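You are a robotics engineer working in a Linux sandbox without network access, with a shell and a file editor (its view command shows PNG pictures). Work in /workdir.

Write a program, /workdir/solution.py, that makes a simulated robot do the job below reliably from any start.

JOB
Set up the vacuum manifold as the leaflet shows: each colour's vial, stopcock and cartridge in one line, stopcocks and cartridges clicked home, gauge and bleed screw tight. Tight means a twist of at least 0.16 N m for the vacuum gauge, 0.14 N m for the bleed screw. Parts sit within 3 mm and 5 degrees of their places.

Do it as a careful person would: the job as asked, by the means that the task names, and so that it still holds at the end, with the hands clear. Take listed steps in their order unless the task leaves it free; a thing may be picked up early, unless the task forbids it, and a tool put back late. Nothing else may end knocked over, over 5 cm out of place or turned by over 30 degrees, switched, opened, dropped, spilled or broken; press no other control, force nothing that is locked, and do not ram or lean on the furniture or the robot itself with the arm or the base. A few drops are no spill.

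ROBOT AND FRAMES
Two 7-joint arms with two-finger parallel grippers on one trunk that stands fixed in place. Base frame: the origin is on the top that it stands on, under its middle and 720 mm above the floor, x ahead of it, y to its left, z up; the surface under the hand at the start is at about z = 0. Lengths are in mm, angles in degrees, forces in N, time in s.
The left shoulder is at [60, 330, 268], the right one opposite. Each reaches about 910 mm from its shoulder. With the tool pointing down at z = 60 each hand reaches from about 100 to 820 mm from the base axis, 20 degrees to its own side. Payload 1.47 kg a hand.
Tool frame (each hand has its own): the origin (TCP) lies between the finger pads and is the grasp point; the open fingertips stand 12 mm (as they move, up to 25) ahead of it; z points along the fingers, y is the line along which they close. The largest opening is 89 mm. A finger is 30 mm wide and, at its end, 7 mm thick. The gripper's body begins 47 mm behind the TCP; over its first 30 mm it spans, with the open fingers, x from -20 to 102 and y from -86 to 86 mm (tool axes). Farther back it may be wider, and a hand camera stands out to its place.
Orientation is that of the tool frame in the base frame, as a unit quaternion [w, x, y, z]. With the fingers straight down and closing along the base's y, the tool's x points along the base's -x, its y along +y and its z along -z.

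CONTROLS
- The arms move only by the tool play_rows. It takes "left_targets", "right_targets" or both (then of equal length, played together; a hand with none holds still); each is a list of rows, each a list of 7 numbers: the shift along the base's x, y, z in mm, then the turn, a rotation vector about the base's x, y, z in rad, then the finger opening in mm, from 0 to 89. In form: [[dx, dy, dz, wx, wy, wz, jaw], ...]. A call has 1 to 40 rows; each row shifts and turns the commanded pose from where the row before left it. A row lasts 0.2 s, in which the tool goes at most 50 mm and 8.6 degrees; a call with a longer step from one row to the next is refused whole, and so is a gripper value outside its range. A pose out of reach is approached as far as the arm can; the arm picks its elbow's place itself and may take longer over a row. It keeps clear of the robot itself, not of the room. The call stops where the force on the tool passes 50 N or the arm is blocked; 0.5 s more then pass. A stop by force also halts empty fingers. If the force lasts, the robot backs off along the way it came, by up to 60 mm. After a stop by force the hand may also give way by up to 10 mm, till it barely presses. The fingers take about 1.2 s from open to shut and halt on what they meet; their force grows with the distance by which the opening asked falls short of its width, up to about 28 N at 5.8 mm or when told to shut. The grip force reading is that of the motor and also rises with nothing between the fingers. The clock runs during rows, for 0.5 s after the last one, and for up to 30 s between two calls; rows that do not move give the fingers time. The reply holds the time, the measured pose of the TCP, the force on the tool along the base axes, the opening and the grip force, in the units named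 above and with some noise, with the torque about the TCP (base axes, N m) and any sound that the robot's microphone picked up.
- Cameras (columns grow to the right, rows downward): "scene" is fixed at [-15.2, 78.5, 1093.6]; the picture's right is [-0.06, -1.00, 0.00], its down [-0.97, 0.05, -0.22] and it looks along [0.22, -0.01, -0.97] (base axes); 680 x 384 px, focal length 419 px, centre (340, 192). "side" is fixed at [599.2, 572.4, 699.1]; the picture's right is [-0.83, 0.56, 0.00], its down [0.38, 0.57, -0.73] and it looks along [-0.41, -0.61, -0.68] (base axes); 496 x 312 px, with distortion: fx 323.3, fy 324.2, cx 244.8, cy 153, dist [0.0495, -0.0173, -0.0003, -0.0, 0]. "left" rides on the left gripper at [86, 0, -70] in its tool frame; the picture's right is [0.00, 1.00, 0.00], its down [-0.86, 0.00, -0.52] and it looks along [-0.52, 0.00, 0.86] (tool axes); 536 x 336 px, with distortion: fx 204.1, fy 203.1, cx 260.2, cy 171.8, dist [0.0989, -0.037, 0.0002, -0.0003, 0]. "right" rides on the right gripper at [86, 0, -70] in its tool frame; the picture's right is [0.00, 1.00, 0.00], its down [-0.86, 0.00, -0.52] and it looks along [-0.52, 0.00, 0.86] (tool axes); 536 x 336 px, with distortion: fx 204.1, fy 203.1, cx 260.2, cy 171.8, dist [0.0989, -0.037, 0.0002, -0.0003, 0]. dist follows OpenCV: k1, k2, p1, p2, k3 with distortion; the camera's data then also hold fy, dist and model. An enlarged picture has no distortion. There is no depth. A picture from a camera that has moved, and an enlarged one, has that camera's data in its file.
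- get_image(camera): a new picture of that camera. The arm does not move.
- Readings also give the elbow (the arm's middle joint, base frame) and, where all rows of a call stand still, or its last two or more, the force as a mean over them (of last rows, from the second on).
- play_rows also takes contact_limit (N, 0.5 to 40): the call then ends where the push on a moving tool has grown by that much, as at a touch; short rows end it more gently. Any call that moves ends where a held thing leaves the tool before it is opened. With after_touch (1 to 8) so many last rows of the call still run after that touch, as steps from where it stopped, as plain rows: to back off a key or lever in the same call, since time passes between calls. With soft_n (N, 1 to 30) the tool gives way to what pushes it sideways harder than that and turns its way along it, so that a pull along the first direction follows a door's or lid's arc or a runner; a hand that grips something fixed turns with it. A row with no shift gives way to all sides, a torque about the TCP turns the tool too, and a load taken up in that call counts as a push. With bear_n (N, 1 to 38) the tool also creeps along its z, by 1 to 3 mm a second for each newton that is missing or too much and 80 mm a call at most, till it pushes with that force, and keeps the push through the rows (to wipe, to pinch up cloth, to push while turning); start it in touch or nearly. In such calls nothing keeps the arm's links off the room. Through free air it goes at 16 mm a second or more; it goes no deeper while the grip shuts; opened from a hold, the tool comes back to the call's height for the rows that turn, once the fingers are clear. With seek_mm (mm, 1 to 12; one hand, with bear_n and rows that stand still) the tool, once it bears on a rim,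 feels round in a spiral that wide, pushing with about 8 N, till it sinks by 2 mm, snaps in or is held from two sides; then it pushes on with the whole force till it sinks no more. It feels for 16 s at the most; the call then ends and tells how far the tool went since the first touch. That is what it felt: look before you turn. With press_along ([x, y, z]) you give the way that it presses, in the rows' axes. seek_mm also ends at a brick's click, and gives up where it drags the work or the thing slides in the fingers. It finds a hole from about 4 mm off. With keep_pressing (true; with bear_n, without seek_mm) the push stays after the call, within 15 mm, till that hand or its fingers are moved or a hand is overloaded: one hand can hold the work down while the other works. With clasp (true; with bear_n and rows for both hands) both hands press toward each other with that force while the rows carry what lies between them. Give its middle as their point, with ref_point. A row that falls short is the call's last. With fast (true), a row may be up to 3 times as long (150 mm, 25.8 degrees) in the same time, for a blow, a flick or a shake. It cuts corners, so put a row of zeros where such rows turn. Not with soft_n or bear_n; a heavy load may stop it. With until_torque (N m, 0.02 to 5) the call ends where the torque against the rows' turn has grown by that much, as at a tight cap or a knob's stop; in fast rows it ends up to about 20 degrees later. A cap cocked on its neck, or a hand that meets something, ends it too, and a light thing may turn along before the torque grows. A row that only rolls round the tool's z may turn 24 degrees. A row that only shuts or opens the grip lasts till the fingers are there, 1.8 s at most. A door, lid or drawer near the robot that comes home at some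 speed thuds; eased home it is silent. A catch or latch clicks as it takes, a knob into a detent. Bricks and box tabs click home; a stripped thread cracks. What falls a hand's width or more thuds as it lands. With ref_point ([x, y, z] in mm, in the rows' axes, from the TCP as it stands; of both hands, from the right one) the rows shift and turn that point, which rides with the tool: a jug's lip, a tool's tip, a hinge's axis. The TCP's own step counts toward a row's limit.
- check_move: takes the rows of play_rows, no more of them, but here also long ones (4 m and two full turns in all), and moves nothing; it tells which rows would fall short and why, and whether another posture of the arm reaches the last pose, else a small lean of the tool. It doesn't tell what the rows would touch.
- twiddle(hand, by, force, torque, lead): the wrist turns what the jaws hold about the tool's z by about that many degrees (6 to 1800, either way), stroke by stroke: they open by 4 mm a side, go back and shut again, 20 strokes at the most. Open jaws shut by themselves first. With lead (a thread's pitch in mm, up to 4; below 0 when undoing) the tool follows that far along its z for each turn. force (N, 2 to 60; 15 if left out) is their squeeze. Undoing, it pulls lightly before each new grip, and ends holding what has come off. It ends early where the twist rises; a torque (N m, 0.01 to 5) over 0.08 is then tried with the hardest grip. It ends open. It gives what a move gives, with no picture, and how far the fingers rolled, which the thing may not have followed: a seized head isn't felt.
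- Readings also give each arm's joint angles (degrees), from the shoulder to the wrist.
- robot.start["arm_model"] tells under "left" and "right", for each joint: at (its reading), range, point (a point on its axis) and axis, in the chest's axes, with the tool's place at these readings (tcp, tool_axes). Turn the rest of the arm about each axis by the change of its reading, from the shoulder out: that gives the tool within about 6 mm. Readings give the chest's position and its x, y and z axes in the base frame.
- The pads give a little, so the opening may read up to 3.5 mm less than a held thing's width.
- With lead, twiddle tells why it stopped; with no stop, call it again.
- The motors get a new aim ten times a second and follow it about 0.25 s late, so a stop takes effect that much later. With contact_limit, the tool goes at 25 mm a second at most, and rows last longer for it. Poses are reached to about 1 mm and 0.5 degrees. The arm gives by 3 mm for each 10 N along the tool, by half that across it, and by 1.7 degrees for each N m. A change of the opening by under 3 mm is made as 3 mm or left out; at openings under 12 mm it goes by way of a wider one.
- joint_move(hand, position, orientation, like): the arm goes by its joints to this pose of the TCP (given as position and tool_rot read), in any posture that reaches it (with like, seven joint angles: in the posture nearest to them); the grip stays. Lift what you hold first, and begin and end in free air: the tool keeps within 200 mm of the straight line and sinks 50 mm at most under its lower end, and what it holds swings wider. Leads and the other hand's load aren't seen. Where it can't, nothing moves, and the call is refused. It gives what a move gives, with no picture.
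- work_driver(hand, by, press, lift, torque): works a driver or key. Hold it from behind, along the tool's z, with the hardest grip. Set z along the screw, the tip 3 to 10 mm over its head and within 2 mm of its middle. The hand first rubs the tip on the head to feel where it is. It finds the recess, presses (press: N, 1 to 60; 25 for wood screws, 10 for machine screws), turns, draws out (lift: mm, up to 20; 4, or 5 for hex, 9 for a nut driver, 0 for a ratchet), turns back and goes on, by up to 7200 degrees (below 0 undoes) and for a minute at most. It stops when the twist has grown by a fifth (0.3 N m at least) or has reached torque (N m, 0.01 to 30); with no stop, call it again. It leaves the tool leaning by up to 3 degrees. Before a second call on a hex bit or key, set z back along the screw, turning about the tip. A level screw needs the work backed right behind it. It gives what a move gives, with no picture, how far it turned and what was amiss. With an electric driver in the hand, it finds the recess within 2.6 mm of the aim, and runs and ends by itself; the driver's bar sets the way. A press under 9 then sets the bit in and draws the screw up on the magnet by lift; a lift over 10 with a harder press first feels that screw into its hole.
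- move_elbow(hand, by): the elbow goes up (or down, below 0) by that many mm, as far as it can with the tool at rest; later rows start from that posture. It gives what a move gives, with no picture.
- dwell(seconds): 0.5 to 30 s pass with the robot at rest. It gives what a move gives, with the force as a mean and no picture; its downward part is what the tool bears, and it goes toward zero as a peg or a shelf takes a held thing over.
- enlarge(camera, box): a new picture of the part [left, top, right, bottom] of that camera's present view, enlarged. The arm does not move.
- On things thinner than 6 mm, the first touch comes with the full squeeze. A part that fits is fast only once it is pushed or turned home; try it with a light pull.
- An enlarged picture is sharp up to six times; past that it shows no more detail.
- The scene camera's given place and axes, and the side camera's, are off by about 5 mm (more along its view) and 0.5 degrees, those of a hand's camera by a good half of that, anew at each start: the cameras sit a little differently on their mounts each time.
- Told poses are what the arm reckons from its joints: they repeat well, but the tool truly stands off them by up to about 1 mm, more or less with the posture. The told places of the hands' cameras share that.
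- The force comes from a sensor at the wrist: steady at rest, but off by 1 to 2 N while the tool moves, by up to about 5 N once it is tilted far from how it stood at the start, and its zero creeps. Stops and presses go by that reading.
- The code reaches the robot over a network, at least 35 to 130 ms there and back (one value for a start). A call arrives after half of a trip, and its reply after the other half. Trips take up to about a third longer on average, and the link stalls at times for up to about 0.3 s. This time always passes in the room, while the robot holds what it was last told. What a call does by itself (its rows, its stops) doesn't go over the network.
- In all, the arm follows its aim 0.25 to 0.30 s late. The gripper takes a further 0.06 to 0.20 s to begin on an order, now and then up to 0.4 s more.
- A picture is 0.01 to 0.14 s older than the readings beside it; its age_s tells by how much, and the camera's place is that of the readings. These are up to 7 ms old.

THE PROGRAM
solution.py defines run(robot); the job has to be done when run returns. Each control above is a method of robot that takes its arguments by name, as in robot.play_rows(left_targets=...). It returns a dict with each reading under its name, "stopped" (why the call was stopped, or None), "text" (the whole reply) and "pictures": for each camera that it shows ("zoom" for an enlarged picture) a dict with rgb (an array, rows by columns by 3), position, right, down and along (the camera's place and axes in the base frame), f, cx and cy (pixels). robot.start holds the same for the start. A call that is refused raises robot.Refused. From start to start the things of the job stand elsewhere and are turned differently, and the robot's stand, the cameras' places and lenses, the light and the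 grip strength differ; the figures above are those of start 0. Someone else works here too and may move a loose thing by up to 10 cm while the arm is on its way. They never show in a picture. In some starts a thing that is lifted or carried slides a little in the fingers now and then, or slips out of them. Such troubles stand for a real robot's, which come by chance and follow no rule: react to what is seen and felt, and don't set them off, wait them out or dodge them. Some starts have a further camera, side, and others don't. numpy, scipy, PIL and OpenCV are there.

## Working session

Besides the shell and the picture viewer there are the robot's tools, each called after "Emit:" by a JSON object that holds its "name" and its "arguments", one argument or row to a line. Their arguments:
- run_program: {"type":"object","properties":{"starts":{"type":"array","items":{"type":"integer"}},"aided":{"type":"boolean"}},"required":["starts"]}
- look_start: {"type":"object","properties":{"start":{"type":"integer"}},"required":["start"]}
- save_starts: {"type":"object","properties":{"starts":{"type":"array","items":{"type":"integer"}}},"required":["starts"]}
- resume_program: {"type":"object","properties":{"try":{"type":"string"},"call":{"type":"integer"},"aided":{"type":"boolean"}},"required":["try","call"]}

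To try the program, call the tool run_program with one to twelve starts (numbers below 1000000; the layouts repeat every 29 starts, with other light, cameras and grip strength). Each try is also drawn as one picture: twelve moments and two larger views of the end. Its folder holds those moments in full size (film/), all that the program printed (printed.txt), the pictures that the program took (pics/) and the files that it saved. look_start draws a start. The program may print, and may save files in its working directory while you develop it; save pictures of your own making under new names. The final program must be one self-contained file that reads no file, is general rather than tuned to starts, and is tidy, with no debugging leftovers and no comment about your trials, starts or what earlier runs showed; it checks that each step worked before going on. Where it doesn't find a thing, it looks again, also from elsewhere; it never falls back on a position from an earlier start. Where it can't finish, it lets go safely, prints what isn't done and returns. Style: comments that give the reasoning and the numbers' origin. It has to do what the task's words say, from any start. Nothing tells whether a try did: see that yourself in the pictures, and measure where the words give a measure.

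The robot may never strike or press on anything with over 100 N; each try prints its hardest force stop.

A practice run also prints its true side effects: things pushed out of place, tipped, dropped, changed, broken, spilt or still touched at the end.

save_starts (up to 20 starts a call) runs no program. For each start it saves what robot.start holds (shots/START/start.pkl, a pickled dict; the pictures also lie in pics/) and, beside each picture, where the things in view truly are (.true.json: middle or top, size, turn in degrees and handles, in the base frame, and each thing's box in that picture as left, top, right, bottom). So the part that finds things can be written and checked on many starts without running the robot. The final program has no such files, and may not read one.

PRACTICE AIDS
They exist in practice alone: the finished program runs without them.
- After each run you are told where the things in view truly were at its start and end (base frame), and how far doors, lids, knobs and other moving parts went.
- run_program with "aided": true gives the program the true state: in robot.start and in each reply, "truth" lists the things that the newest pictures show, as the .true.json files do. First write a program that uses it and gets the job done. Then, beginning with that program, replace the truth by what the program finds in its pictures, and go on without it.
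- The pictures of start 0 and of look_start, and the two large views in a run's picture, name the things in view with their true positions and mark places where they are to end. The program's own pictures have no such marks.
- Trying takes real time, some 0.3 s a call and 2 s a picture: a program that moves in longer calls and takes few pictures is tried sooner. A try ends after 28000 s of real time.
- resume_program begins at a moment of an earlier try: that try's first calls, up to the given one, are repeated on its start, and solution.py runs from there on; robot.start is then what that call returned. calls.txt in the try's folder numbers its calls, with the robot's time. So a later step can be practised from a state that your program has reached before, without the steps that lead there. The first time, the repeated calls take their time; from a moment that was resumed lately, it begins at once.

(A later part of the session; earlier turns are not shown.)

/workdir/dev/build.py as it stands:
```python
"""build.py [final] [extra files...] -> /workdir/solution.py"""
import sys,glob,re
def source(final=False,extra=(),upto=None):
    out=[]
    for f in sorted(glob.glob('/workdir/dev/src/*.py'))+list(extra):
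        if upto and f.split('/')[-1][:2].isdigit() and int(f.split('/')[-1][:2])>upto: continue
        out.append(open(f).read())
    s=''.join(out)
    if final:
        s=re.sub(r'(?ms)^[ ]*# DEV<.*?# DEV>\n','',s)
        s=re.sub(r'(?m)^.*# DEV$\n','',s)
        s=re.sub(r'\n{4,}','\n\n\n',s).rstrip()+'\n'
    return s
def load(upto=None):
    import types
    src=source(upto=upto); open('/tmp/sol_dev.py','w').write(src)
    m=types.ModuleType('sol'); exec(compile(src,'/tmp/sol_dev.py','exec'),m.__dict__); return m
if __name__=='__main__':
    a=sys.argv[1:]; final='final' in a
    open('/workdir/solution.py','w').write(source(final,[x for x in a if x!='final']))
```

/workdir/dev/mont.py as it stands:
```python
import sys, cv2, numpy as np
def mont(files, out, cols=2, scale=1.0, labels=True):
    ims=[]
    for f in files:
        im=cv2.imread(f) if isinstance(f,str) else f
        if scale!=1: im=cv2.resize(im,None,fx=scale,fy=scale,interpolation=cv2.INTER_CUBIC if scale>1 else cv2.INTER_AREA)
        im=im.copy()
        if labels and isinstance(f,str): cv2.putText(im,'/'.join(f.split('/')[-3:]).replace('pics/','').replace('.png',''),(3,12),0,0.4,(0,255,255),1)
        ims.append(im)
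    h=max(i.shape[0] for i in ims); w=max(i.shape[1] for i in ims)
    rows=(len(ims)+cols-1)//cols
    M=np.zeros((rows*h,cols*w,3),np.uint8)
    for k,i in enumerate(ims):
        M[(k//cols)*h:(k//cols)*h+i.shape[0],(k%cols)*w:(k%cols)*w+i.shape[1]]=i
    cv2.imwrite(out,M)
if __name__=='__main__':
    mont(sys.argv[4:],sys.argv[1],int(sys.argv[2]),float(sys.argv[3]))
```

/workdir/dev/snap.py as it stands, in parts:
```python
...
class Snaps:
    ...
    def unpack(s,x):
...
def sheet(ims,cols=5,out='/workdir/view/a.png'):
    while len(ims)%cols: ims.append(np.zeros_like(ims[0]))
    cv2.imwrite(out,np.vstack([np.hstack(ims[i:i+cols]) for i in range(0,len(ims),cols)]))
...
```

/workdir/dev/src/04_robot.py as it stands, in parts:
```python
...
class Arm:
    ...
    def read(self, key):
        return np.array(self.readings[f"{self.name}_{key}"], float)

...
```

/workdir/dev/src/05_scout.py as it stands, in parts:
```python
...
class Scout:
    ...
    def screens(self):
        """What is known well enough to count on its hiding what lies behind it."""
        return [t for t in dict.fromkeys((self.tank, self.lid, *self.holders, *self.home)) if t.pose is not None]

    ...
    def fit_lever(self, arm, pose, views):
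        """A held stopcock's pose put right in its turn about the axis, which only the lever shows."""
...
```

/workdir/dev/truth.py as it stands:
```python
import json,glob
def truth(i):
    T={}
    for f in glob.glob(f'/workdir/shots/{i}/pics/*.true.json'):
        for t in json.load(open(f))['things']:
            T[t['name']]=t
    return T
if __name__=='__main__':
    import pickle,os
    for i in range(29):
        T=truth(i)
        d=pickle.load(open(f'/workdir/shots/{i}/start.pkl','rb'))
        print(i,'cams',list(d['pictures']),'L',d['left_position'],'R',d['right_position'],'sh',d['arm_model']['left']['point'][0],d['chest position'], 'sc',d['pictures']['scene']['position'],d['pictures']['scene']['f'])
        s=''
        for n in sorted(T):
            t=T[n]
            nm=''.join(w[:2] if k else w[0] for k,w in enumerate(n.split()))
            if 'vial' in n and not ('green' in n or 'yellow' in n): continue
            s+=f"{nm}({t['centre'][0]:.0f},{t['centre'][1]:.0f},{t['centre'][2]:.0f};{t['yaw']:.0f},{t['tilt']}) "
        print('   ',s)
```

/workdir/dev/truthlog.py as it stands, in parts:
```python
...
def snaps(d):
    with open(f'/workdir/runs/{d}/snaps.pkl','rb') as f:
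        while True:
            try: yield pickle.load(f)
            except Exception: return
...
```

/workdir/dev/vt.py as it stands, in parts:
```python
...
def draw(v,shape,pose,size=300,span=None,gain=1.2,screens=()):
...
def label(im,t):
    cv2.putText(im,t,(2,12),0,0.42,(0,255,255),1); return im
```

```bash
cd /workdir && ls runs/034_start303/pics | grep png | tail -45 | tr '\n' ' '; cat dev/snap.py; cat dev/resume.py; cat dev/src/09_dev.py
```

```text
406_zoom.png 411_zoom.png 420_zoom.png 421_zoom.png 425_zoom.png 437_zoom.png 438_zoom.png 448_zoom.png 450_zoom.png 460_zoom.png 464_zoom.png 473_zoom.png 483_zoom.png 484_zoom.png 487_zoom.png 500_zoom.png 501_zoom.png 508_zoom.png 515_zoom.png 517_zoom.png 523_zoom.png 525_zoom.png 526_zoom.png 527_zoom.png 528_zoom.png 529_zoom.png 530_zoom.png 532_zoom.png 533_zoom.png 534_zoom.png 535_zoom.png 536_zoom.png 537_zoom.png 539_zoom.png 540_zoom.png 541_zoom.png 542_zoom.png 543_zoom.png 544_zoom.png 546_zoom.png 547_zoom.png 548_zoom.png 549_zoom.png 550_zoom.png 551_zoom.png """R=Snaps('016_start0'); job,call,args=R.load(k) restores the world at snapshot @k with the CURRENT source."""
import sys,pickle,glob,json,numpy as np,cv2
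sys.path.insert(0,'/workdir/dev')
from vt import S,draw,label,mont,geo
from types import SimpleNamespace
def fmt(x):
    if isinstance(x,np.ndarray):
        if x.shape==(4,4): return '[%s z%s x%s]'%(np.round(x[:3,3],1).tolist(),np.round(x[:3,2],3).tolist(),np.round(x[:3,0],2).tolist())
        return np.round(x,2).tolist()
    return round(float(x),2) if isinstance(x,(float,np.floating)) else x
def loud(): S.note=lambda *a: print(*[fmt(x) for x in a])
def quiet(): S.note=lambda *a: None
loud()
class Snaps:
    def __init__(s,d):
        s.dir=glob.glob(f'/workdir/runs/{d}')[0]; s.start=int(s.dir.split('start')[-1]); s.snaps=[]
        with open(s.dir+'/snaps.pkl','rb') as f:
            while True:
                try: s.snaps.append(pickle.load(f))
                except Exception: break
        s.files=sorted(glob.glob(s.dir+'/pics/*_zoom.png'),key=lambda f:int(f.split('/')[-1].split('_')[0]))
        class R:
            start=pickle.load(open(f'/workdir/shots/{s.start%29}/start.pkl','rb'))
            class Refused(Exception): pass
        s.job=S.Job(R)
    def arms(s,w):
        s.job.arms[0].readings.update(w['readings'])
        for a,(load,grip,opening,corr,gains) in zip(s.job.arms,w['arms']):
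            a.load,a.grip,a.opening=s.unpack(load),None if grip is None else grip.copy(),opening
            a.camera.correction=corr
            if gains is not None: a.camera.gains=gains
    def unpack(s,x):
        if isinstance(x,tuple) and x and isinstance(x[0],str):
            if x[0]=='@arm': return s.job.arms[x[1]=='right']
            if x[0]=='@thing': return s.job.room.things[x[1]]
            if x[0]=='@ns': return SimpleNamespace(**{k:s.unpack(v) for k,v in x[1].items()})
            if x[0]=='@view':
                s.arms(x[3]); v=S.View([geo.load(s.files[i]) for i in x[2]],s.job.arms[x[1]=='right'].camera); v.files=[s.files[i] for i in x[2]]; return v
        if isinstance(x,list): return [s.unpack(y) for y in x]
        return x
    def load(s,k):
        sn=s.snaps[k]; w=sn['world']; job=s.job
        args=s.unpack(sn['args']); kw={q:s.unpack(v) for q,v in sn['kw'].items()}
        s.arms(w)
        for t,p,l in zip(job.room.things,w['poses'],w['leads']):
            t.pose=p
            if hasattr(t,'leads'): t.leads=list(l)
        job.scout.home.clear(); job.scout.home.update(s.unpack(w['home']))
        job.planner.failures[:]=[tuple(f) for f in s.unpack(w['failures'])]; job.planner.known.clear()
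        S.TRUTH.clear(); S.TRUTH.update(w['truth']); S.NCALL[0]=w['call']
        owner={'Scout':job.scout,'Planner':job.planner,'Arm':s.unpack(sn['self']),'Job':job}[sn['cls']]
        s.truth=w['truth']; s.name=sn['name']; s.args=args; s.kw=kw
        return getattr(owner,sn['name']),args,kw
    def redo(s,k):
        f,a,kw=s.load(k); return f(*a,**kw)
    def find(s,name): return [k for k,x in enumerate(s.snaps) if x['name']==name]
    def show(s,k,size=300):
        """pictures of a snapshot's fit, after redoing it"""
        f,a,kw=s.load(k); r=f(*a,**kw); sc=s.job.scout
        if s.name=='fit_grip': thing=a[0].load; pose=a[0].pose@a[0].grip
        else: thing=a[0]; pose=r if isinstance(r,np.ndarray) else thing.pose
        if pose is None: return [label(cv2.resize(np.clip(v.rgb,0,255).astype(np.uint8)[...,::-1],(size,size)),f'{k} none') for v in a[1]]
        return [label(draw(v,thing.shape,pose,size,screens=sc.screens(),span=max(2.6*thing.shape.radius,60) if thing.shape.radius<100 else 250),f'{s.start}@{k} {s.name} {thing.name}') for v in a[1][:4]]
def sheet(ims,cols=5,out='/workdir/view/a.png'):
    while len(ims)%cols: ims.append(np.zeros_like(ims[0]))
    cv2.imwrite(out,np.vstack([np.hstack(ims[i:i+cols]) for i in range(0,len(ims),cols)]))
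if __name__=='__main__':
    ims=[]
    for spec in sys.argv[1:]:
        d,ks=spec.split(':'); R=Snaps(d)
        for k in ks.split(','): ims+=R.show(int(k))
    sheet(ims,min(len(ims),4))
"""resume.py RUN k : build solution.py that goes on from snapshot @k; prints the call to resume at. Optional: a python statement to run in place of the job."""
import sys,pickle,base64,subprocess,re
d,k=sys.argv[1],int(sys.argv[2]); body=sys.argv[3] if len(sys.argv)>3 else None
snaps=[]
with open(f'/workdir/runs/{d}/snaps.pkl','rb') as f:
    while True:
        try: snaps.append(pickle.load(f))
        except Exception: break
w=snaps[k]['world']; w=dict(w,truth={}); t=w['readings']['time']
src='''
WORLD = pickle.loads(__import__('base64').b64decode(%r))
def run(robot):
    if 'arm_model' not in robot.start: robot.start['arm_model'] = WORLD['arm_model']
    for n in ('left','right'): robot.start.setdefault('pictures',{})[n]=robot.get_image(camera=n)['pictures'][n]
    dev_install()
    job = Job(DevRobot(robot)); JOB.append(job); scout = job.scout
    def un(x):
        if isinstance(x,tuple) and x and isinstance(x[0],str): return job.arms[x[1]=='right'] if x[0]=='@arm' else job.room.things[x[1]]
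        return [un(y) for y in x] if isinstance(x,list) else x
    for a,(load,grip,opening,corr,gains) in zip(job.arms,WORLD['arms']):
        a.load,a.grip,a.opening,a.camera.correction,a.camera.gains=un(load),grip,opening,corr,gains
    for t,p,l in zip(job.room.things,WORLD['poses'],WORLD['leads']):
        t.pose=p
        if hasattr(t,'leads'): t.leads=list(l)
    scout.home.update(un(WORLD['home']))
    job.look_around = lambda: True
    P = {p.name: p for p in scout.parts}
    try: %s
    except DevStop: print('dev stop')
    except Exception:
        note(traceback.format_exc()); print(traceback.format_exc()[-700:])
''' 
start=int(d.split('start')[-1])
w['arm_model']=pickle.load(open(f'/workdir/shots/{start%29}/start.pkl','rb'))['arm_model']
open('/tmp/xr.py','w').write(src%(base64.b64encode(pickle.dumps(w)).decode(), body or 'job.work()'))
subprocess.run(['python','/workdir/dev/build.py','/tmp/xr.py'])
L=open(f'/workdir/runs/{d}/calls.txt').read().split('\n')
print('time',t,'#',w['call'])
for l in L[max(w['call']-6,0):w['call']+1]: print(l[:100])
# DEV<
import pickle, time, traceback
LOGFILE = None
def note(*a):
    global LOGFILE
    if LOGFILE is None: LOGFILE = open('log.txt', 'w')
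    def f(x):
        if isinstance(x, np.ndarray):
            if x.shape == (4, 4): return '[%s z%s x%s]' % (np.round(x[:3, 3], 1).tolist(), np.round(x[:3, 2], 3).tolist(), np.round(x[:3, 0], 2).tolist())
            return np.round(x, 2).tolist()
        return round(float(x), 2) if isinstance(x, (float, np.floating)) else x
    print(*[f(x) for x in a], file=LOGFILE, flush=True)
def trace(arm, control, arguments, reply):
    extra = [l for l in reply['text'].split('\n') if not l.startswith(('left_', 'right_', 'chest', 'time', 'truth', 'left joints', 'right joints'))]
    if control == 'check_move':
        if 'short' in reply['text']: note('   .', arm.name, control, extra)
        return
    opts = {k: v for k, v in arguments.items() if not k.endswith('targets') and k not in ('hand', 'position', 'orientation', 'like', 'press_along')}
    if 'like' in arguments: opts['dq'] = round(float(np.abs(arm.read('joint angles') - arguments['like']).max()), 1)
    note('   .', '%.1f' % reply.get('time', 0), '#%d' % NCALL[0], arm.name[0], control[:5], opts or '', arm.read('position'), 'F', arm.read('ft_force'), 'gap', arm.gap, [e[:260] for e in extra] or '')
TRUTH = {}
NPIC = [0]
NCALL = [0]
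def keep_truth(reply):
    reply['pictures']['zoom']['index'] = NPIC[0]
    NPIC[0] += 1
    TRUTH.clear(); TRUTH.update({t['name'].replace('collection ', ''): t for t in reply.get('truth') or []})
def error(thing, pose):
    t = TRUTH.get('manifold tank' if thing.name == 'tank' else thing.name)
    if t is None or pose is None: return 'pic #%d' % NCALL[0]
    return 'pic #%d err %s tilt %.0f/%s yaw %s' % (NCALL[0], np.round(place(pose, thing.shape.middle) - t['centre'], 1).tolist(), angle(pose[:3, 2], Z), t['tilt'], t['yaw'])
JOB = []
SNAPS = [0, None, 0]
def dev_pack(x):
    job = JOB[0]
    if isinstance(x, View): return ('@view', x.camera.arm.name, x.indices, x.world)
    if isinstance(x, Arm): return ('@arm', x.name)
    if isinstance(x, Thing) and x in job.room.things: return ('@thing', job.room.things.index(x))
    if isinstance(x, Thing): return None
    if isinstance(x, (list, tuple, set)): return [dev_pack(y) for y in x]
    if isinstance(x, SimpleNamespace): return ('@ns', {k: dev_pack(v) for k, v in vars(x).items()})
    return None if callable(x) else x
def dev_arms():
    job = JOB[0]
    return dict(readings={k: v for k, v in job.arms[0].readings.items() if k.startswith(('left_', 'right_', 'time'))},
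                arms=[(dev_pack(a.load), None if a.grip is None else a.grip.copy(), a.opening, a.camera.correction, a.camera.gains) for a in job.arms])
def dev_world():
    job = JOB[0]
    return dict(dev_arms(), poses=[t.pose for t in job.room.things], leads=[list(getattr(t, 'leads', [])) for t in job.room.things],
                home=dev_pack(job.scout.home), failures=dev_pack(job.planner.failures), truth=dict(TRUTH), call=NCALL[0])
def dev_wrap(cls, name, quiet=False):
    f = getattr(cls, name)
    def g(self, *a, **k):
        if not JOB or (SNAPS[2] and quiet): return f(self, *a, **k)
        if SNAPS[1] is None: SNAPS[1] = open('snaps.pkl', 'wb')
        n = SNAPS[0]; SNAPS[0] += 1
        pickle.dump(dict(cls=cls.__name__, name=name, self=dev_pack(self) if isinstance(self, Arm) else None, args=dev_pack(a), kw={q: dev_pack(v) for q, v in k.items()}, world=dev_world()), SNAPS[1]); SNAPS[1].flush()
        t = time.process_time(); SNAPS[2] += quiet
        if not quiet: note('@%d' % n, name)
        try: return f(self, *a, **k)
        finally:
            SNAPS[2] -= quiet
            if quiet or time.process_time() - t > 3: note('@%d' % n, name, 'took %.1f' % (time.process_time() - t))
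    setattr(cls, name, g)
class DevStop(Exception): pass
class DevRobot:
    def __init__(s, r): s.r = r; s.start = r.start; s.Refused = r.Refused
    def __getattr__(s, k):
        def f(**a):
            NCALL[0] += 1
            if NCALL[0] > DEV_CALLS or NPIC[0] > 400: raise DevStop()
            return getattr(s.r, k)(**a)
        return f
def dev_install():
    for name in ('locate', 'track', 'fit_grip', 'find_line', 'find_leads', 'calibrate', 'sight_manifold', 'fit_lever'): dev_wrap(Scout, name)
    for name in ('picking', 'seating', 'meeting', 'staging', 'raking'): dev_wrap(Planner, name, True)
    init, recover, travel = View.__init__, Job.recover, Arm.travel
    def new_init(self, pictures, camera):
        init(self, pictures, camera); self.indices = [p['index'] for p in pictures]; self.world = dev_arms()
    View.__init__ = new_init
    count = [0]
    def new_recover(self, s):
        count[0] += 1
        if count[0] > DEV_SETBACKS: raise DevStop()
        recover(self, s)
    Job.recover = new_recover
    def new_travel(self, goal):
        try: travel(self, goal)
        except NoWay as e:
            n = SNAPS[0]; SNAPS[0] += 1
            if SNAPS[1] is None: SNAPS[1] = open('snaps.pkl', 'wb')
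            pickle.dump(dict(cls='Arm', name='travel', self=dev_pack(self), args=[goal], kw={}, world=dev_world()), SNAPS[1]); SNAPS[1].flush()
            note('@%d' % n, 'NOWAY', e); raise
    Arm.travel = new_travel
DEV_SETBACKS = 12
DEV_CALLS = 1300
def run(robot):
    dev_install()
    JOB.append(Job(DevRobot(robot)))
    try: JOB[0].work()
    except DevStop: print('dev stop')
    except Exception:
        note(traceback.format_exc()); print(traceback.format_exc()[-700:])
    note('CPU', time.process_time())
# DEV>
```

```bash
cd /workdir && python - <<'E'
import cv2,numpy as np
d='runs/034_start303/pics/'
ims=[]
for n in (483,484,487,500,501,508,515,517,523):
    im=cv2.imread(d+f'{n}_zoom.png'); im=cv2.resize(im,(536,336)); cv2.putText(im,str(n),(5,20),0,0.7,(0,0,255),2); ims.append(im)
cv2.imwrite('view/a.png',np.vstack([np.hstack(ims[i:i+3]) for i in (0,3,6)]))
E
sed -n 425,447p runs/034_start303/calls.txt | tr '\n' ';'
```

```text
425 863.0 s joint_move;426 865.9 s joint_move;427 867.7 s joint_move;428 867.8 s check_move;429 868.6 s play_rows;430 868.8 s enlarge;431 869.6 s play_rows;432 873.8 s play_rows;433 875.3 s play_rows;434 876.7 s play_rows;435 879.0 s play_rows;436 880.8 s joint_move;437 884.5 s joint_move;438 887.2 s joint_move;439 887.3 s enlarge;440 887.5 s enlarge;441 887.9 s check_move;442 889.3 s play_rows;443 889.4 s enlarge;444 890.0 s check_move;445 890.9 s play_rows;446 893.5 s play_rows;447 895.7 s play_rows;
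```

View /workdir/view/a.png

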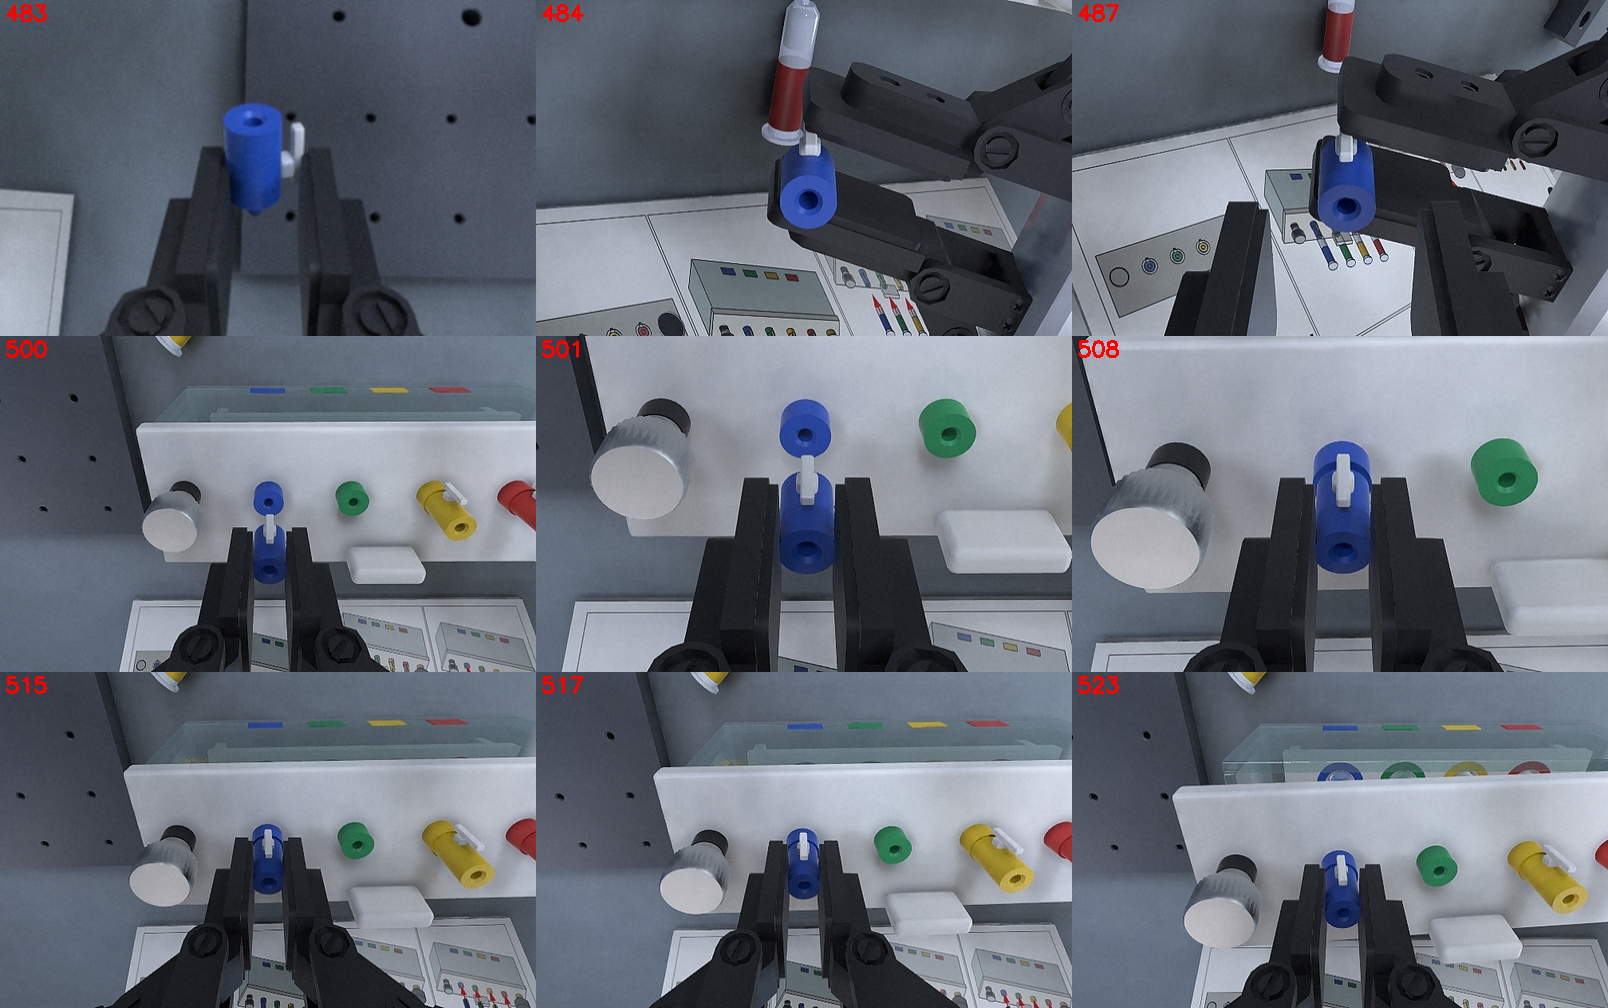

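```bash
cd /workdir && cat runs/03[0-3]_*/log.txt runs/02[5-9]_*/log.txt 2>/dev/null | grep -a "seek_mm" | sed -E 's/.*gap [0-9.]+ //' | sed -E 's/[0-9]+(\.[0-9]+)?/N/g' | sort | uniq -c | sort -rn | cut -c1-520 | head -20; echo; cat runs/03[0-3]_*/log.txt runs/02[5-9]_*/log.txt | grep -a -o -i "'[^']*\(sound\|heard\|microph\)[^']*'" | sed -E 's/[0-9]+(\.[0-9]+)?/N/g' | sort | uniq -c | sort -rn | head -20
```

```text
      4 ['the right tool went since the first touch: [-N, N, -N]', 'stopped in row N (right hand): it sank and bears again, or is held from two sides; the commanded pose is now the measured one']
      4 ['the right tool went since the first touch: [-N, -N, -N]', 'stopped in row N (right hand): it sank and bears again, or is held from two sides; the commanded pose is now the measured one']
      3 ['the left tool went since the first touch: [-N, N, -N]', 'stopped in row N (left hand): it sank and bears again, or is held from two sides; the commanded pose is now the measured one']
      2 ['the right tool went since the first touch: [-N, -N, -N]', 'heard: snap', 'stopped in row N (right hand): it sank and bears again, or is held from two sides; the commanded pose is now the measured one']
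      2 ['the left tool went since the first touch: [-N, -N, -N]']
      1 ['the right tool went since the first touch: [-N, N, -N]']
      1 ['the right tool went since the first touch: [-N, N, -N]', 'heard: snap', 'stopped in row N (right hand): it sank and bears again, or is held from two sides; the commanded pose is now the measured one']
      1 ['the left tool went since the first touch: [N, N, -N]']
      1 ['the left tool went since the first touch: [N, -N, -N]']
      1 ['the left tool went since the first touch: [-N, N, -N]', 'heard: snap', 'stopped in row N (left hand): it sank and bears again, or is held from two sides; the commanded pose is now the measured one']
      1 ['the left tool went since the first touch: [-N, N, -N]', 'head pan, tilt: [N, N]', 'stopped in row N (left hand): it sank and bears again, or is held from two sides; the commanded pose is now the measured one']

    257 'heard: snap'
      6 'heard: thud'
```

```bash
cd /workdir && cat runs/03[0-3]_*/log.txt runs/02[5-9]_*/log.txt | grep -a "snap" | sed -E "s/^ +\. [0-9.]+ #[0-9]+ [lr] //; s/\} \[.*/}/; s/ \[-?[0-9].*//" | sed -E "s/'contact_limit': [0-9.]+/contact/; s/'soft_n': [0-9.]+//" | sort | uniq -c | sort -rn | head; grep -a -c "HOLDS" runs/03[0-3]_*/log.txt runs/02[5-9]_*/log.txt | grep -v ":0"; grep -a -h -B14 -A3 "HOLDS" runs/033_start193/log.txt | cut -c1-250 | head -60
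```

```text
    135 play_ {'bear_n': 22, }
    118 play_ {'bear_n': 12, }
      4 play_ {'bear_n': 9, 'seek_mm': 4}
runs/032_start188/log.txt:1
runs/032_start191/log.txt:1
runs/033_start193/log.txt:1
runs/033_start220/log.txt:2
   . 1233.0 #621 r play_ {'bear_n': 22, 'soft_n': 7.333333333333333} [328.4, -59.3, 148.1] F [-3.4, -4.4, 20.7] gap 12.0 
  firm stopcock [1.26, 0.76, -1.33]
   . 1235.7 #622 r play_ {'bear_n': 22, 'soft_n': 7.333333333333333} [328.5, -59.2, 148.1] F [-4.2, -5.0, 23.0] gap 12.0 
  firm stopcock [1.36, 0.86, -1.33]
   . 1236.5 #623 r play_  [327.9, -60.0, 147.8] F [0.8, 0.0, 10.4] gap 12.0 
   . 1237.4 #624 r play_  [327.9, -60.1, 148.0] F [2.0, 0.9, 6.5] gap 12.0 
   . 1238.3 #625 r play_  [327.7, -60.4, 148.6] F [2.2, 1.5, 4.8] gap 12.0 
@167 sight_manifold
@168 track
track manifold lid 0.76 [[331.7, -40.7, 86.0] z[-0.0, -0.0, 1.0] x[-0.01, -1.0, -0.0]] moved 0.29 pic #626 err [0.7, -0.7, 4.0] tilt 0/0 yaw -90.0
   . 1240.1 #627 r play_  [326.1, -61.5, 154.5] F [0.1, 0.5, -0.4] gap 12.0 
@169 sight_manifold
@170 track
track manifold lid 0.76 [[330.4, -41.7, 86.0] z[-0.0, -0.0, 1.0] x[-0.01, -1.0, -0.0]] moved 1.81 pic #628 err [0.4, -0.7, 4.0] tilt 0/0 yaw -90.0
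  HOLDS [[331.7, -40.7, 86.0] z[-0.0, -0.0, 1.0] x[-0.01, -1.0, -0.0]] [[330.4, -41.7, 86.0] z[-0.0, -0.0, 1.0] x[-0.01, -1.0, -0.0]]
SETBACK the green stopcock didn't go in
   . 1241.3 #629 r play_  [326.3, -61.4, 154.6] F [0.3, 0.5, -0.4] gap 12.0 
   . 1242.4 #630 r play_  [325.9, -62.1, 183.4] F [0.2, 0.3, -0.5] gap 12.0 
```

```bash
cd /workdir && cat > dev/pics.py <<'E'
"""pics.py RUN : list zoom pictures with call numbers; pics.py RUN n,n,n [cols] : sheet"""
import sys,glob,cv2,numpy as np,json
d=f'/workdir/runs/{sys.argv[1]}/'
files=sorted(glob.glob(d+'pics/*_zoom.png'),key=lambda f:int(f.split('/')[-1].split('_')[0]))
calls=[l.split() for l in open(d+'calls.txt')]
enl=[c for c in calls if c[-1]=='enlarge']
if len(sys.argv)<3:
    print(len(files),len(enl))
    for f,c in zip(files,enl):
        j=json.load(open(f.replace('.png','.json')))
        print(c[0],c[1],np.round(j['position']).astype(int).tolist(),round(j['f']),end=' | ')
else:
    by={int(c[0]):f for f,c in zip(files,enl)}; ims=[]; cols=int(sys.argv[3]) if len(sys.argv)>3 else 3
    for n in sys.argv[2].split(','):
        for k in (range(int(n.split('-')[0]),int(n.split('-')[1])+1) if '-' in n else [int(n)]):
            if k in by:
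                w=1608//cols; im=cv2.resize(cv2.imread(by[k]),(w,w*336//536),interpolation=cv2.INTER_AREA); cv2.putText(im,str(k),(5,20),0,0.7,(0,0,255),2); ims.append(im)
    while len(ims)%cols: ims.append(np.zeros_like(ims[0]))
    cv2.imwrite('/workdir/view/a.png',np.vstack([np.hstack(ims[i:i+cols]) for i in range(0,len(ims),cols)]))
E
python dev/pics.py 034_start300 | tr '|' '\n' | awk '$1>370 && $1<640' | tr '\n' '|'
```

```text
 376 808.6 [238, 48, 216] 538 | 378 809.5 [239, 50, 216] 538 | 386 819.8 [334, -479, 240] 493 | 388 822.1 [175, -486, 239] 493 | 395 837.0 [208, -511, 153] 652 | 409 862.1 [328, -338, 160] 562 | 410 862.2 [409, -25, 289] 921 | 413 864.7 [368, -58, 196] 617 | 424 881.6 [238, -11, 244] 314 | 425 881.8 [238, -11, 244] 535 | 434 893.6 [238, -8, 218] 535 | 442 905.5 [520, -140, 240] 492 | 446 912.1 [513, 63, 224] 576 | 451 917.7 [499, -8, 161] 598 | 461 937.3 [328, -215, 289] 495 | 462 937.4 [409, -29, 299] 934 | 465 939.1 [400, -81, 231] 623 | 477 956.5 [238, -54, 246] 318 | 478 956.7 [238, -53, 246] 542 | 485 965.2 [242, -37, 224] 542 | 487 966.2 [242, -34, 224] 542 | 495 976.1 [394, -261, 240] 493 | 499 982.6 [445, -68, 239] 492 | 505 996.2 [428, -214, 171] 608 | 516 1019.0 [330, -221, 285] 488 | 517 1019.1 [407, -26, 290] 934 | 520 1020.9 [412, -94, 238] 617 | 531 1036.0 [236, 72, 244] 317 | 532 1036.2 [236, 72, 244] 539 | 535 1042.7 [236, 72, 244] 538 | 536 1042.8 [544, 73, 321] 1185 | 547 1057.1 [235, 79, 219] 543 | 549 1058.0 [234, 77, 219] 543 | 557 1068.9 [283, -341, 242] 489 | 559 1071.1 [277, -182, 243] 493 | 567 1103.7 [218, -163, 154] 430 | 579 1130.9 [331, -324, 172] 336 | 580 1131.0 [344, 23, 265] 651 | 583 1133.6 [344, -38, 208] 452 | 594 1150.0 [279, 22, 306] 384 | 595 1150.3 [279, 22, 306] 394 | 611 1173.5 [288, -58, 243] 493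 | 613 1175.3 [226, -165, 267] 544 | 622 1204.2 [167, -193, 173] 430 | 630 1223.2 [321, -118, 243] 492 | 633 1227.9 [187, -32, 242] 492 | 638 1249.5 [154, -165, 181] 446 |
```

```bash
cd /workdir && python dev/pics.py 034_start300 465,478,485,487,531,532,547,549,594 && sed -n 476,492p runs/034_start300/calls.txt | tr '\n' ';'
```

```text
476 956.4 s play_rows;477 956.5 s enlarge;478 956.7 s enlarge;479 957.8 s play_rows;480 958.9 s dwell;481 961.1 s play_rows;482 961.8 s play_rows;483 964.4 s play_rows;484 965.2 s play_rows;485 965.2 s enlarge;486 966.1 s play_rows;487 966.2 s enlarge;488 968.8 s play_rows;489 969.6 s play_rows;490 970.4 s play_rows;491 971.2 s play_rows;492 972.8 s play_rows;
```

View /workdir/view/a.png

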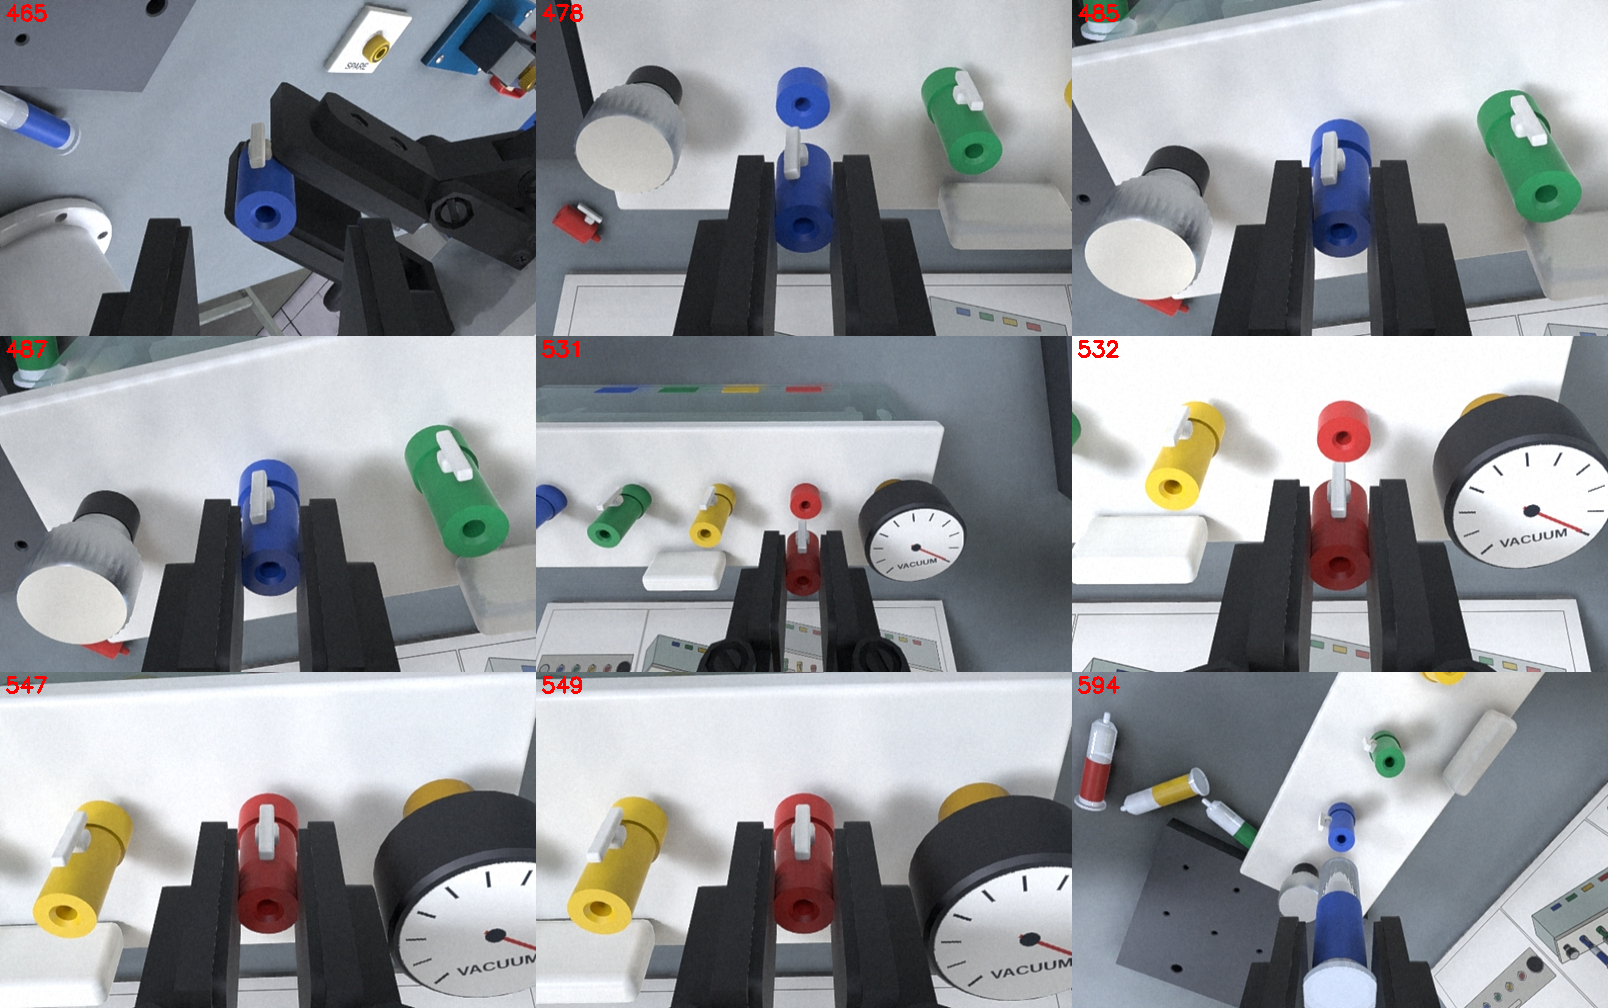

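```bash
cd /workdir && cat dev/vt.py | head -70; ls dev/*.py | tr '\n' ' '; grep -a -n "lever\|HOME.*stopcock" runs/033_start196/log.txt | cut -c1-200 | head -40
```

```text
# offline vision tools
import sys,glob,json,numpy as np,cv2,time
sys.path.insert(0,'/workdir/dev')
import build,geo
from mont import mont
from truth import truth
S=build.load()
class Cam:
    def __init__(s): s.correction=np.eye(4); s.gain=None
    def balance(s,rgb):
        if s.gain is None:
            m=np.median(rgb,(0,1)); s.gain=(m.mean()/m*[.94,1,1.04]).astype(np.float32)
        return s.gain
def view(files,cam=None):
    if isinstance(files,str): files=[files]
    return S.View([geo.load(f) for f in files],cam or Cam())
def draw(v,shape,pose,size=300,span=None,gain=1.2,screens=()):
    c=S.place(pose,shape.middle); uv=v.pixel(c); mm=(c-v.eye)@v.pose[:3,2]/v.f
    span=span or 2.3*shape.radius; k=size/(span/mm)
    M=np.array([[k,0,size/2-k*uv[0]],[0,k,size/2-k*uv[1]]])
    im=np.clip(cv2.warpAffine(v.rgb,M,(size,size),flags=cv2.INTER_CUBIC)*gain,0,255).astype(np.uint8)[...,::-1].copy()
    h,p,ac,off,sure,step,_=S.find_edges(v,shape,pose[None],1.2,screens)
    for q,o,s,st in zip(v.pixel(p),off,sure,step):
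        met=s*s/(1+(o/max(st,.65))**4)
        cv2.circle(im,tuple(np.round((M@[*q,1])*8).astype(int)),9,(255,255,0) if met>.5 else (255,0,255),-1,cv2.LINE_AA,3)
    return im
def label(im,t):
    cv2.putText(im,t,(2,12),0,0.42,(0,255,255),1); return im
dev/bleed_data.py dev/bleed_dims.py dev/bleed_eval.py dev/build.py dev/calerr.py dev/conf.py dev/conf2.py dev/d1.py dev/d2.py dev/e1.py dev/e2.py dev/e3.py dev/e4.py dev/e5.py dev/e6.py dev/e7.py dev/e8.py dev/e9.py dev/ed.py dev/ekin.py dev/elib.py dev/evals.py dev/final_034.py dev/geo.py dev/kin0.py dev/mont.py dev/noway.py dev/noway2.py dev/noway3.py dev/pics.py dev/resume.py dev/ring.py dev/ringh.py dev/rv.py dev/snap.py dev/tleads.py dev/tloc2.py dev/tlocate.py dev/topview.py dev/tplan.py dev/truth.py dev/truthlog.py dev/tune.py dev/vcal.py dev/vt.py dev/why.py 482:@85 fit_lever
487:@87 fit_lever
506:@92 fit_lever
517:@93 fit_lever
518:  lever -2.02
520:@94 fit_lever
521:  lever 1.22
529:HOME green stopcock pic #386 err [-0.1, 1.5, 0.2] tilt 0/0 yaw -87.0
561:@102 fit_lever
566:@104 fit_lever
584:@109 fit_lever
594:@110 fit_lever
595:  lever 9.67
597:@111 fit_lever
598:  lever 0.32
606:HOME red stopcock pic #439 err [-0.4, 1.3, 0.2] tilt 0/0 yaw -84.0
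643:@120 fit_lever
648:@122 fit_lever
667:@127 fit_lever
677:@128 fit_lever
678:  lever 15.69
680:@129 fit_lever
681:  lever 0.24
689:HOME blue stopcock pic #494 err [-0.0, 0.3, 0.2] tilt 0/0 yaw -89.0
747:@140 fit_lever
752:@142 fit_lever
770:@147 fit_lever
781:@148 fit_lever
782:  lever -0.33
790:HOME yellow stopcock pic #572 err [0.3, -0.4, 0.2] tilt 0/0 yaw -89.0
```

```bash
cd /workdir && sed -n 580,607p runs/033_start196/log.txt | cut -c1-260; cat > /tmp/l1.py <<'E'
import sys; sys.path.insert(0,'/workdir/dev')
from snap import *
R=Snaps('033_start196'); ims=[]
for k in (110,111,93,94,128,129):
    s=R.snaps[k]; args=R.unpack(s['args']); 
    f,a,kw=R.load(k); sc=R.job.scout
    arm=next(x for x in R.job.arms if x.load); views=[x for x in a if isinstance(x,list)][0]
    pose=sc.fit_lever(arm,arm.pose@arm.grip,views)
    t=R.truth[arm.load.name]
    print(k,arm.load.name,'fit yaw',np.degrees(np.arctan2(pose[1,0],pose[0,0])).round(1),'true',t['yaw'],t['tilt'],'tool',np.degrees(np.arctan2(arm.pose[1,0],arm.pose[0,0])).round(1),'tank',np.degrees(np.arctan2(sc.tank.pose[1,0],sc.tank.pose[0,0])).round(1))
    ims.append(label(draw(views[0],arm.load.shape,pose,500,span=36,screens=sc.screens()),str(k)))
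sheet(ims,3)
E
timeout 200 python /tmp/l1.py
```

```text
@106 sight_manifold
@107 track
track manifold lid 0.72 [[329.2, 110.3, 86.0] z[-0.0, 0.0, 1.0] x[0.0, -1.0, 0.0]] moved 0.32 pic #422 err [-0.8, 0.3, 4.0] tilt 0/0 yaw -90.0
@108 fit_grip
@109 fit_lever
fit_grip red stopcock 1 0.65 tip,top moved [[0.07, -0.06, 0.27], [0.53, -0.04, 0.27]] grip [[-0.4, -0.1, 43.4] z[0.011, 0.001, -1.0] x[1.0, 0.01, 0.01]] pic #423 err [-1.6, 0.7, 0.9] tilt 1/1 yaw -88.0
   . 882.1 #424 r play_  [323.1, 172.9, 174.1] F [0.2, 0.0, 0.2] gap 12.9 
   . 883.2 #425 r dwell {'seconds': 0.5} [323.4, 172.8, 174.0] F [0.5, -0.3, 0.3] gap 12.9 
   . 885.4 #426 r play_ {'contact_limit': 4} [323.6, 173.4, 157.9] F [0.3, -0.2, 0.4] gap 12.9 
   . 886.2 #427 r play_  [323.7, 173.5, 158.3] F [0.2, -0.1, 0.3] gap 12.9 
   . 888.8 #428 r play_ {'bear_n': 5, 'soft_n': 2} [324.0, 174.2, 155.0] F [0.5, -0.6, 4.6] gap 12.9 
  light stopcock [0.8, 0.99, 7.59]
   . 895.8 #429 r play_ {'bear_n': 9, 'seek_mm': 4} [321.5, 172.3, 148.1] F [-0.1, -0.2, 1.7] gap 12.9 ['the right tool went since the first touch: [-2.7, -2.1, -6.8]', 'stopped in row 10 (right hand): it sank and bears again, or is held from two sides; the co
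  seek stopcock [-1.62, -0.65, 0.69]
@110 fit_lever
  lever 9.67
   . 897.0 #431 r play_  [321.3, 172.6, 148.2] F [0.6, 0.0, 0.6] gap 12.9 
@111 fit_lever
  lever 0.32
   . 899.8 #433 r play_ {'bear_n': 22, 'soft_n': 7.333333333333333} [322.1, 173.9, 145.7] F [-2.3, -6.0, 22.0] gap 12.5 ['heard: snap']
  firm stopcock [-0.38, 1.3, -1.32]
   . 900.6 #434 r play_  [321.5, 173.1, 145.7] F [-0.5, 0.0, 12.5] gap 12.5 
   . 901.4 #435 r play_  [321.5, 173.1, 145.7] F [0.6, 1.8, 9.2] gap 12.5 
   . 902.2 #436 r play_  [321.3, 173.0, 145.7] F [1.9, 2.6, 6.1] gap 12.5 
   . 903.7 #437 r play_  [321.1, 172.8, 145.4] F [0.4, 0.0, 0.0] gap 15.5 
   . 905.0 #438 r play_  [320.9, 171.2, 182.8] F [0.6, -0.2, -0.2] gap 15.5 
HOME red stopcock pic #439 err [-0.4, 1.3, 0.2] tilt 0/0 yaw -84.0
   . 907.5 #440 r joint {'dq': 0.2} [564.2, -342.3, 302.8] F [0.3, -0.2, -0.1] gap 15.5 
110 red stopcock fit yaw -169.6 true -77.0 1 tool -179.5 tank -90.0
111 red stopcock fit yaw -178.8 true -86.0 1 tool 170.8 tank -90.0
93 green stopcock fit yaw 177.8 true -89.0 1 tool 159.6 tank -89.9
94 green stopcock fit yaw -178.9 true -87.0 1 tool 161.6 tank -89.9
128 blue stopcock fit yaw -165.0 true -73.0 1 tool 174.6 tank -90.0
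129 blue stopcock fit yaw -180.0 true -89.0 1 tool 158.8 tank -90.0
```

View /workdir/view/a.png

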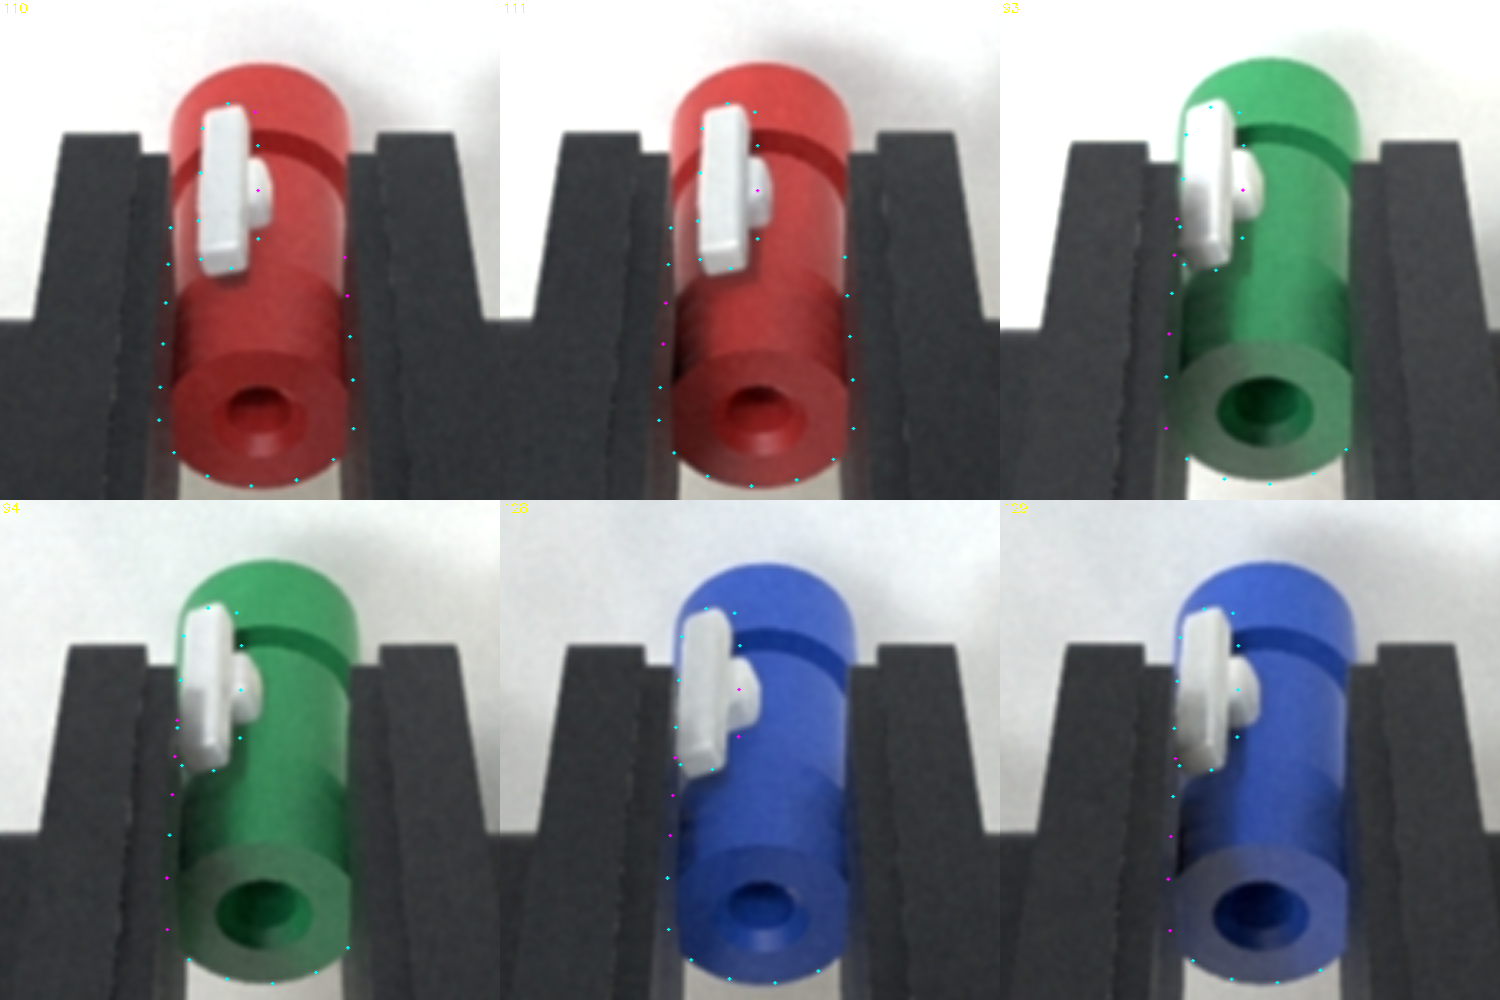

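```bash
cd /workdir && cat > /tmp/l2.py <<'E'
import re,glob,numpy as np
rows=[]
for f in sorted(glob.glob('/workdir/runs/03[0-3]_*/log.txt')):
    L=open(f,errors='ignore').read().split('\n')
    import pickle
    sn=[]
    with open(f.replace('log.txt','snaps.pkl'),'rb') as g:
        while True:
            try: sn.append(pickle.load(g))
            except Exception: break
    last=None;F=None
    for i,l in enumerate(L):
        m=re.match(r'@(\d+) fit_lever',l)
        if m and L[i+1].startswith('  lever'): last=int(m[1]); off=L[i+1].split()[1]
        if "'bear_n': 22" in l: F=re.search(r'F (\[.*?\])',l)[1]
        m=re.match(r'HOME (\w+ stopcock).*yaw (\S+)',l)
        if m and last is not None:
            t=sn[last]['world']['truth'].get(m[1])
            if t: rows.append((f.split('/')[-2],m[1],t['yaw'],float(m[2]),off,F))
            last=None
d=np.array([r[3]-r[2] for r in rows]); print(len(rows),np.unique(d,return_counts=True)); print(np.unique([r[2] for r in rows],return_counts=True))
for r in rows:
    if abs(r[3]-r[2])>1: print(r)
E
timeout 300 python /tmp/l2.py; ls runs | tail -60 | tr '\n' ' '
```

```text
026_start122 026_start128 026_start136 026_start137 026_start140 026_start142 026_start143 026_start144 027_start140 028_start140 029_start145 029_start146 029_start147 029_start149 029_start151 029_start157 029_start165 029_start166 029_start169 029_start171 029_start172 029_start173 030_start151 031_start157 032_start177 032_start179 032_start181 032_start182 032_start183 032_start184 032_start185 032_start187 032_start188 032_start189 032_start190 032_start191 033_start180 033_start186 033_start192 033_start193 033_start194 033_start195 033_start196 033_start197 033_start198 033_start199 033_start202 033_start220 034_start300 034_start301 034_start302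 034_start303 034_start304 034_start305 034_start306 034_start307 034_start308 034_start309 034_start310 034_start311 Traceback (most recent call last):
  File "/tmp/l2.py", line 7, in <module>
    with open(f.replace('log.txt','snaps.pkl'),'rb') as g:
         ~~~~^^^^^^^^^^^^^^^^^^^^^^^^^^^^^^^^^^^^^^^
FileNotFoundError: [Errno 2] No such file or directory: '/workdir/runs/030_start151/snaps.pkl'
```

```bash
cd /workdir && sed -i 's#03\[0-3\]_#0[23][239]_#; s#^    L=open#    import os\n    if not os.path.exists(f.replace("log.txt","snaps.pkl")): continue\n    L=open#' /tmp/l2.py && timeout 300 python /tmp/l2.py
```

```text
130 (array([-2., -1.,  0.,  1.,  2.,  3., 43.]), array([  2,  11, 102,  12,   1,   1,   1]))
(array([-136.,  -94.,  -93.,  -92.,  -91.,  -90.,  -89.,  -88.,  -87.,
        -86.]), array([ 1,  3,  7, 26, 32, 24, 26,  5,  5,  1]))
('032_start177', 'red stopcock', -90.0, -87.0, '0.9', '[-4.3, -4.6, 21.6]')
('032_start188', 'green stopcock', -91.0, -93.0, '-1.3', '[-4.4, 5.7, 23.5]')
('032_start190', 'yellow stopcock', -91.0, -93.0, '-1.33', '[-3.3, 5.4, 21.4]')
('033_start193', 'red stopcock', -136.0, -93.0, '-43.0', '[-5.1, 4.6, 22.0]')
('033_start196', 'red stopcock', -86.0, -84.0, '0.32', '[-2.3, -6.0, 22.0]')
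```

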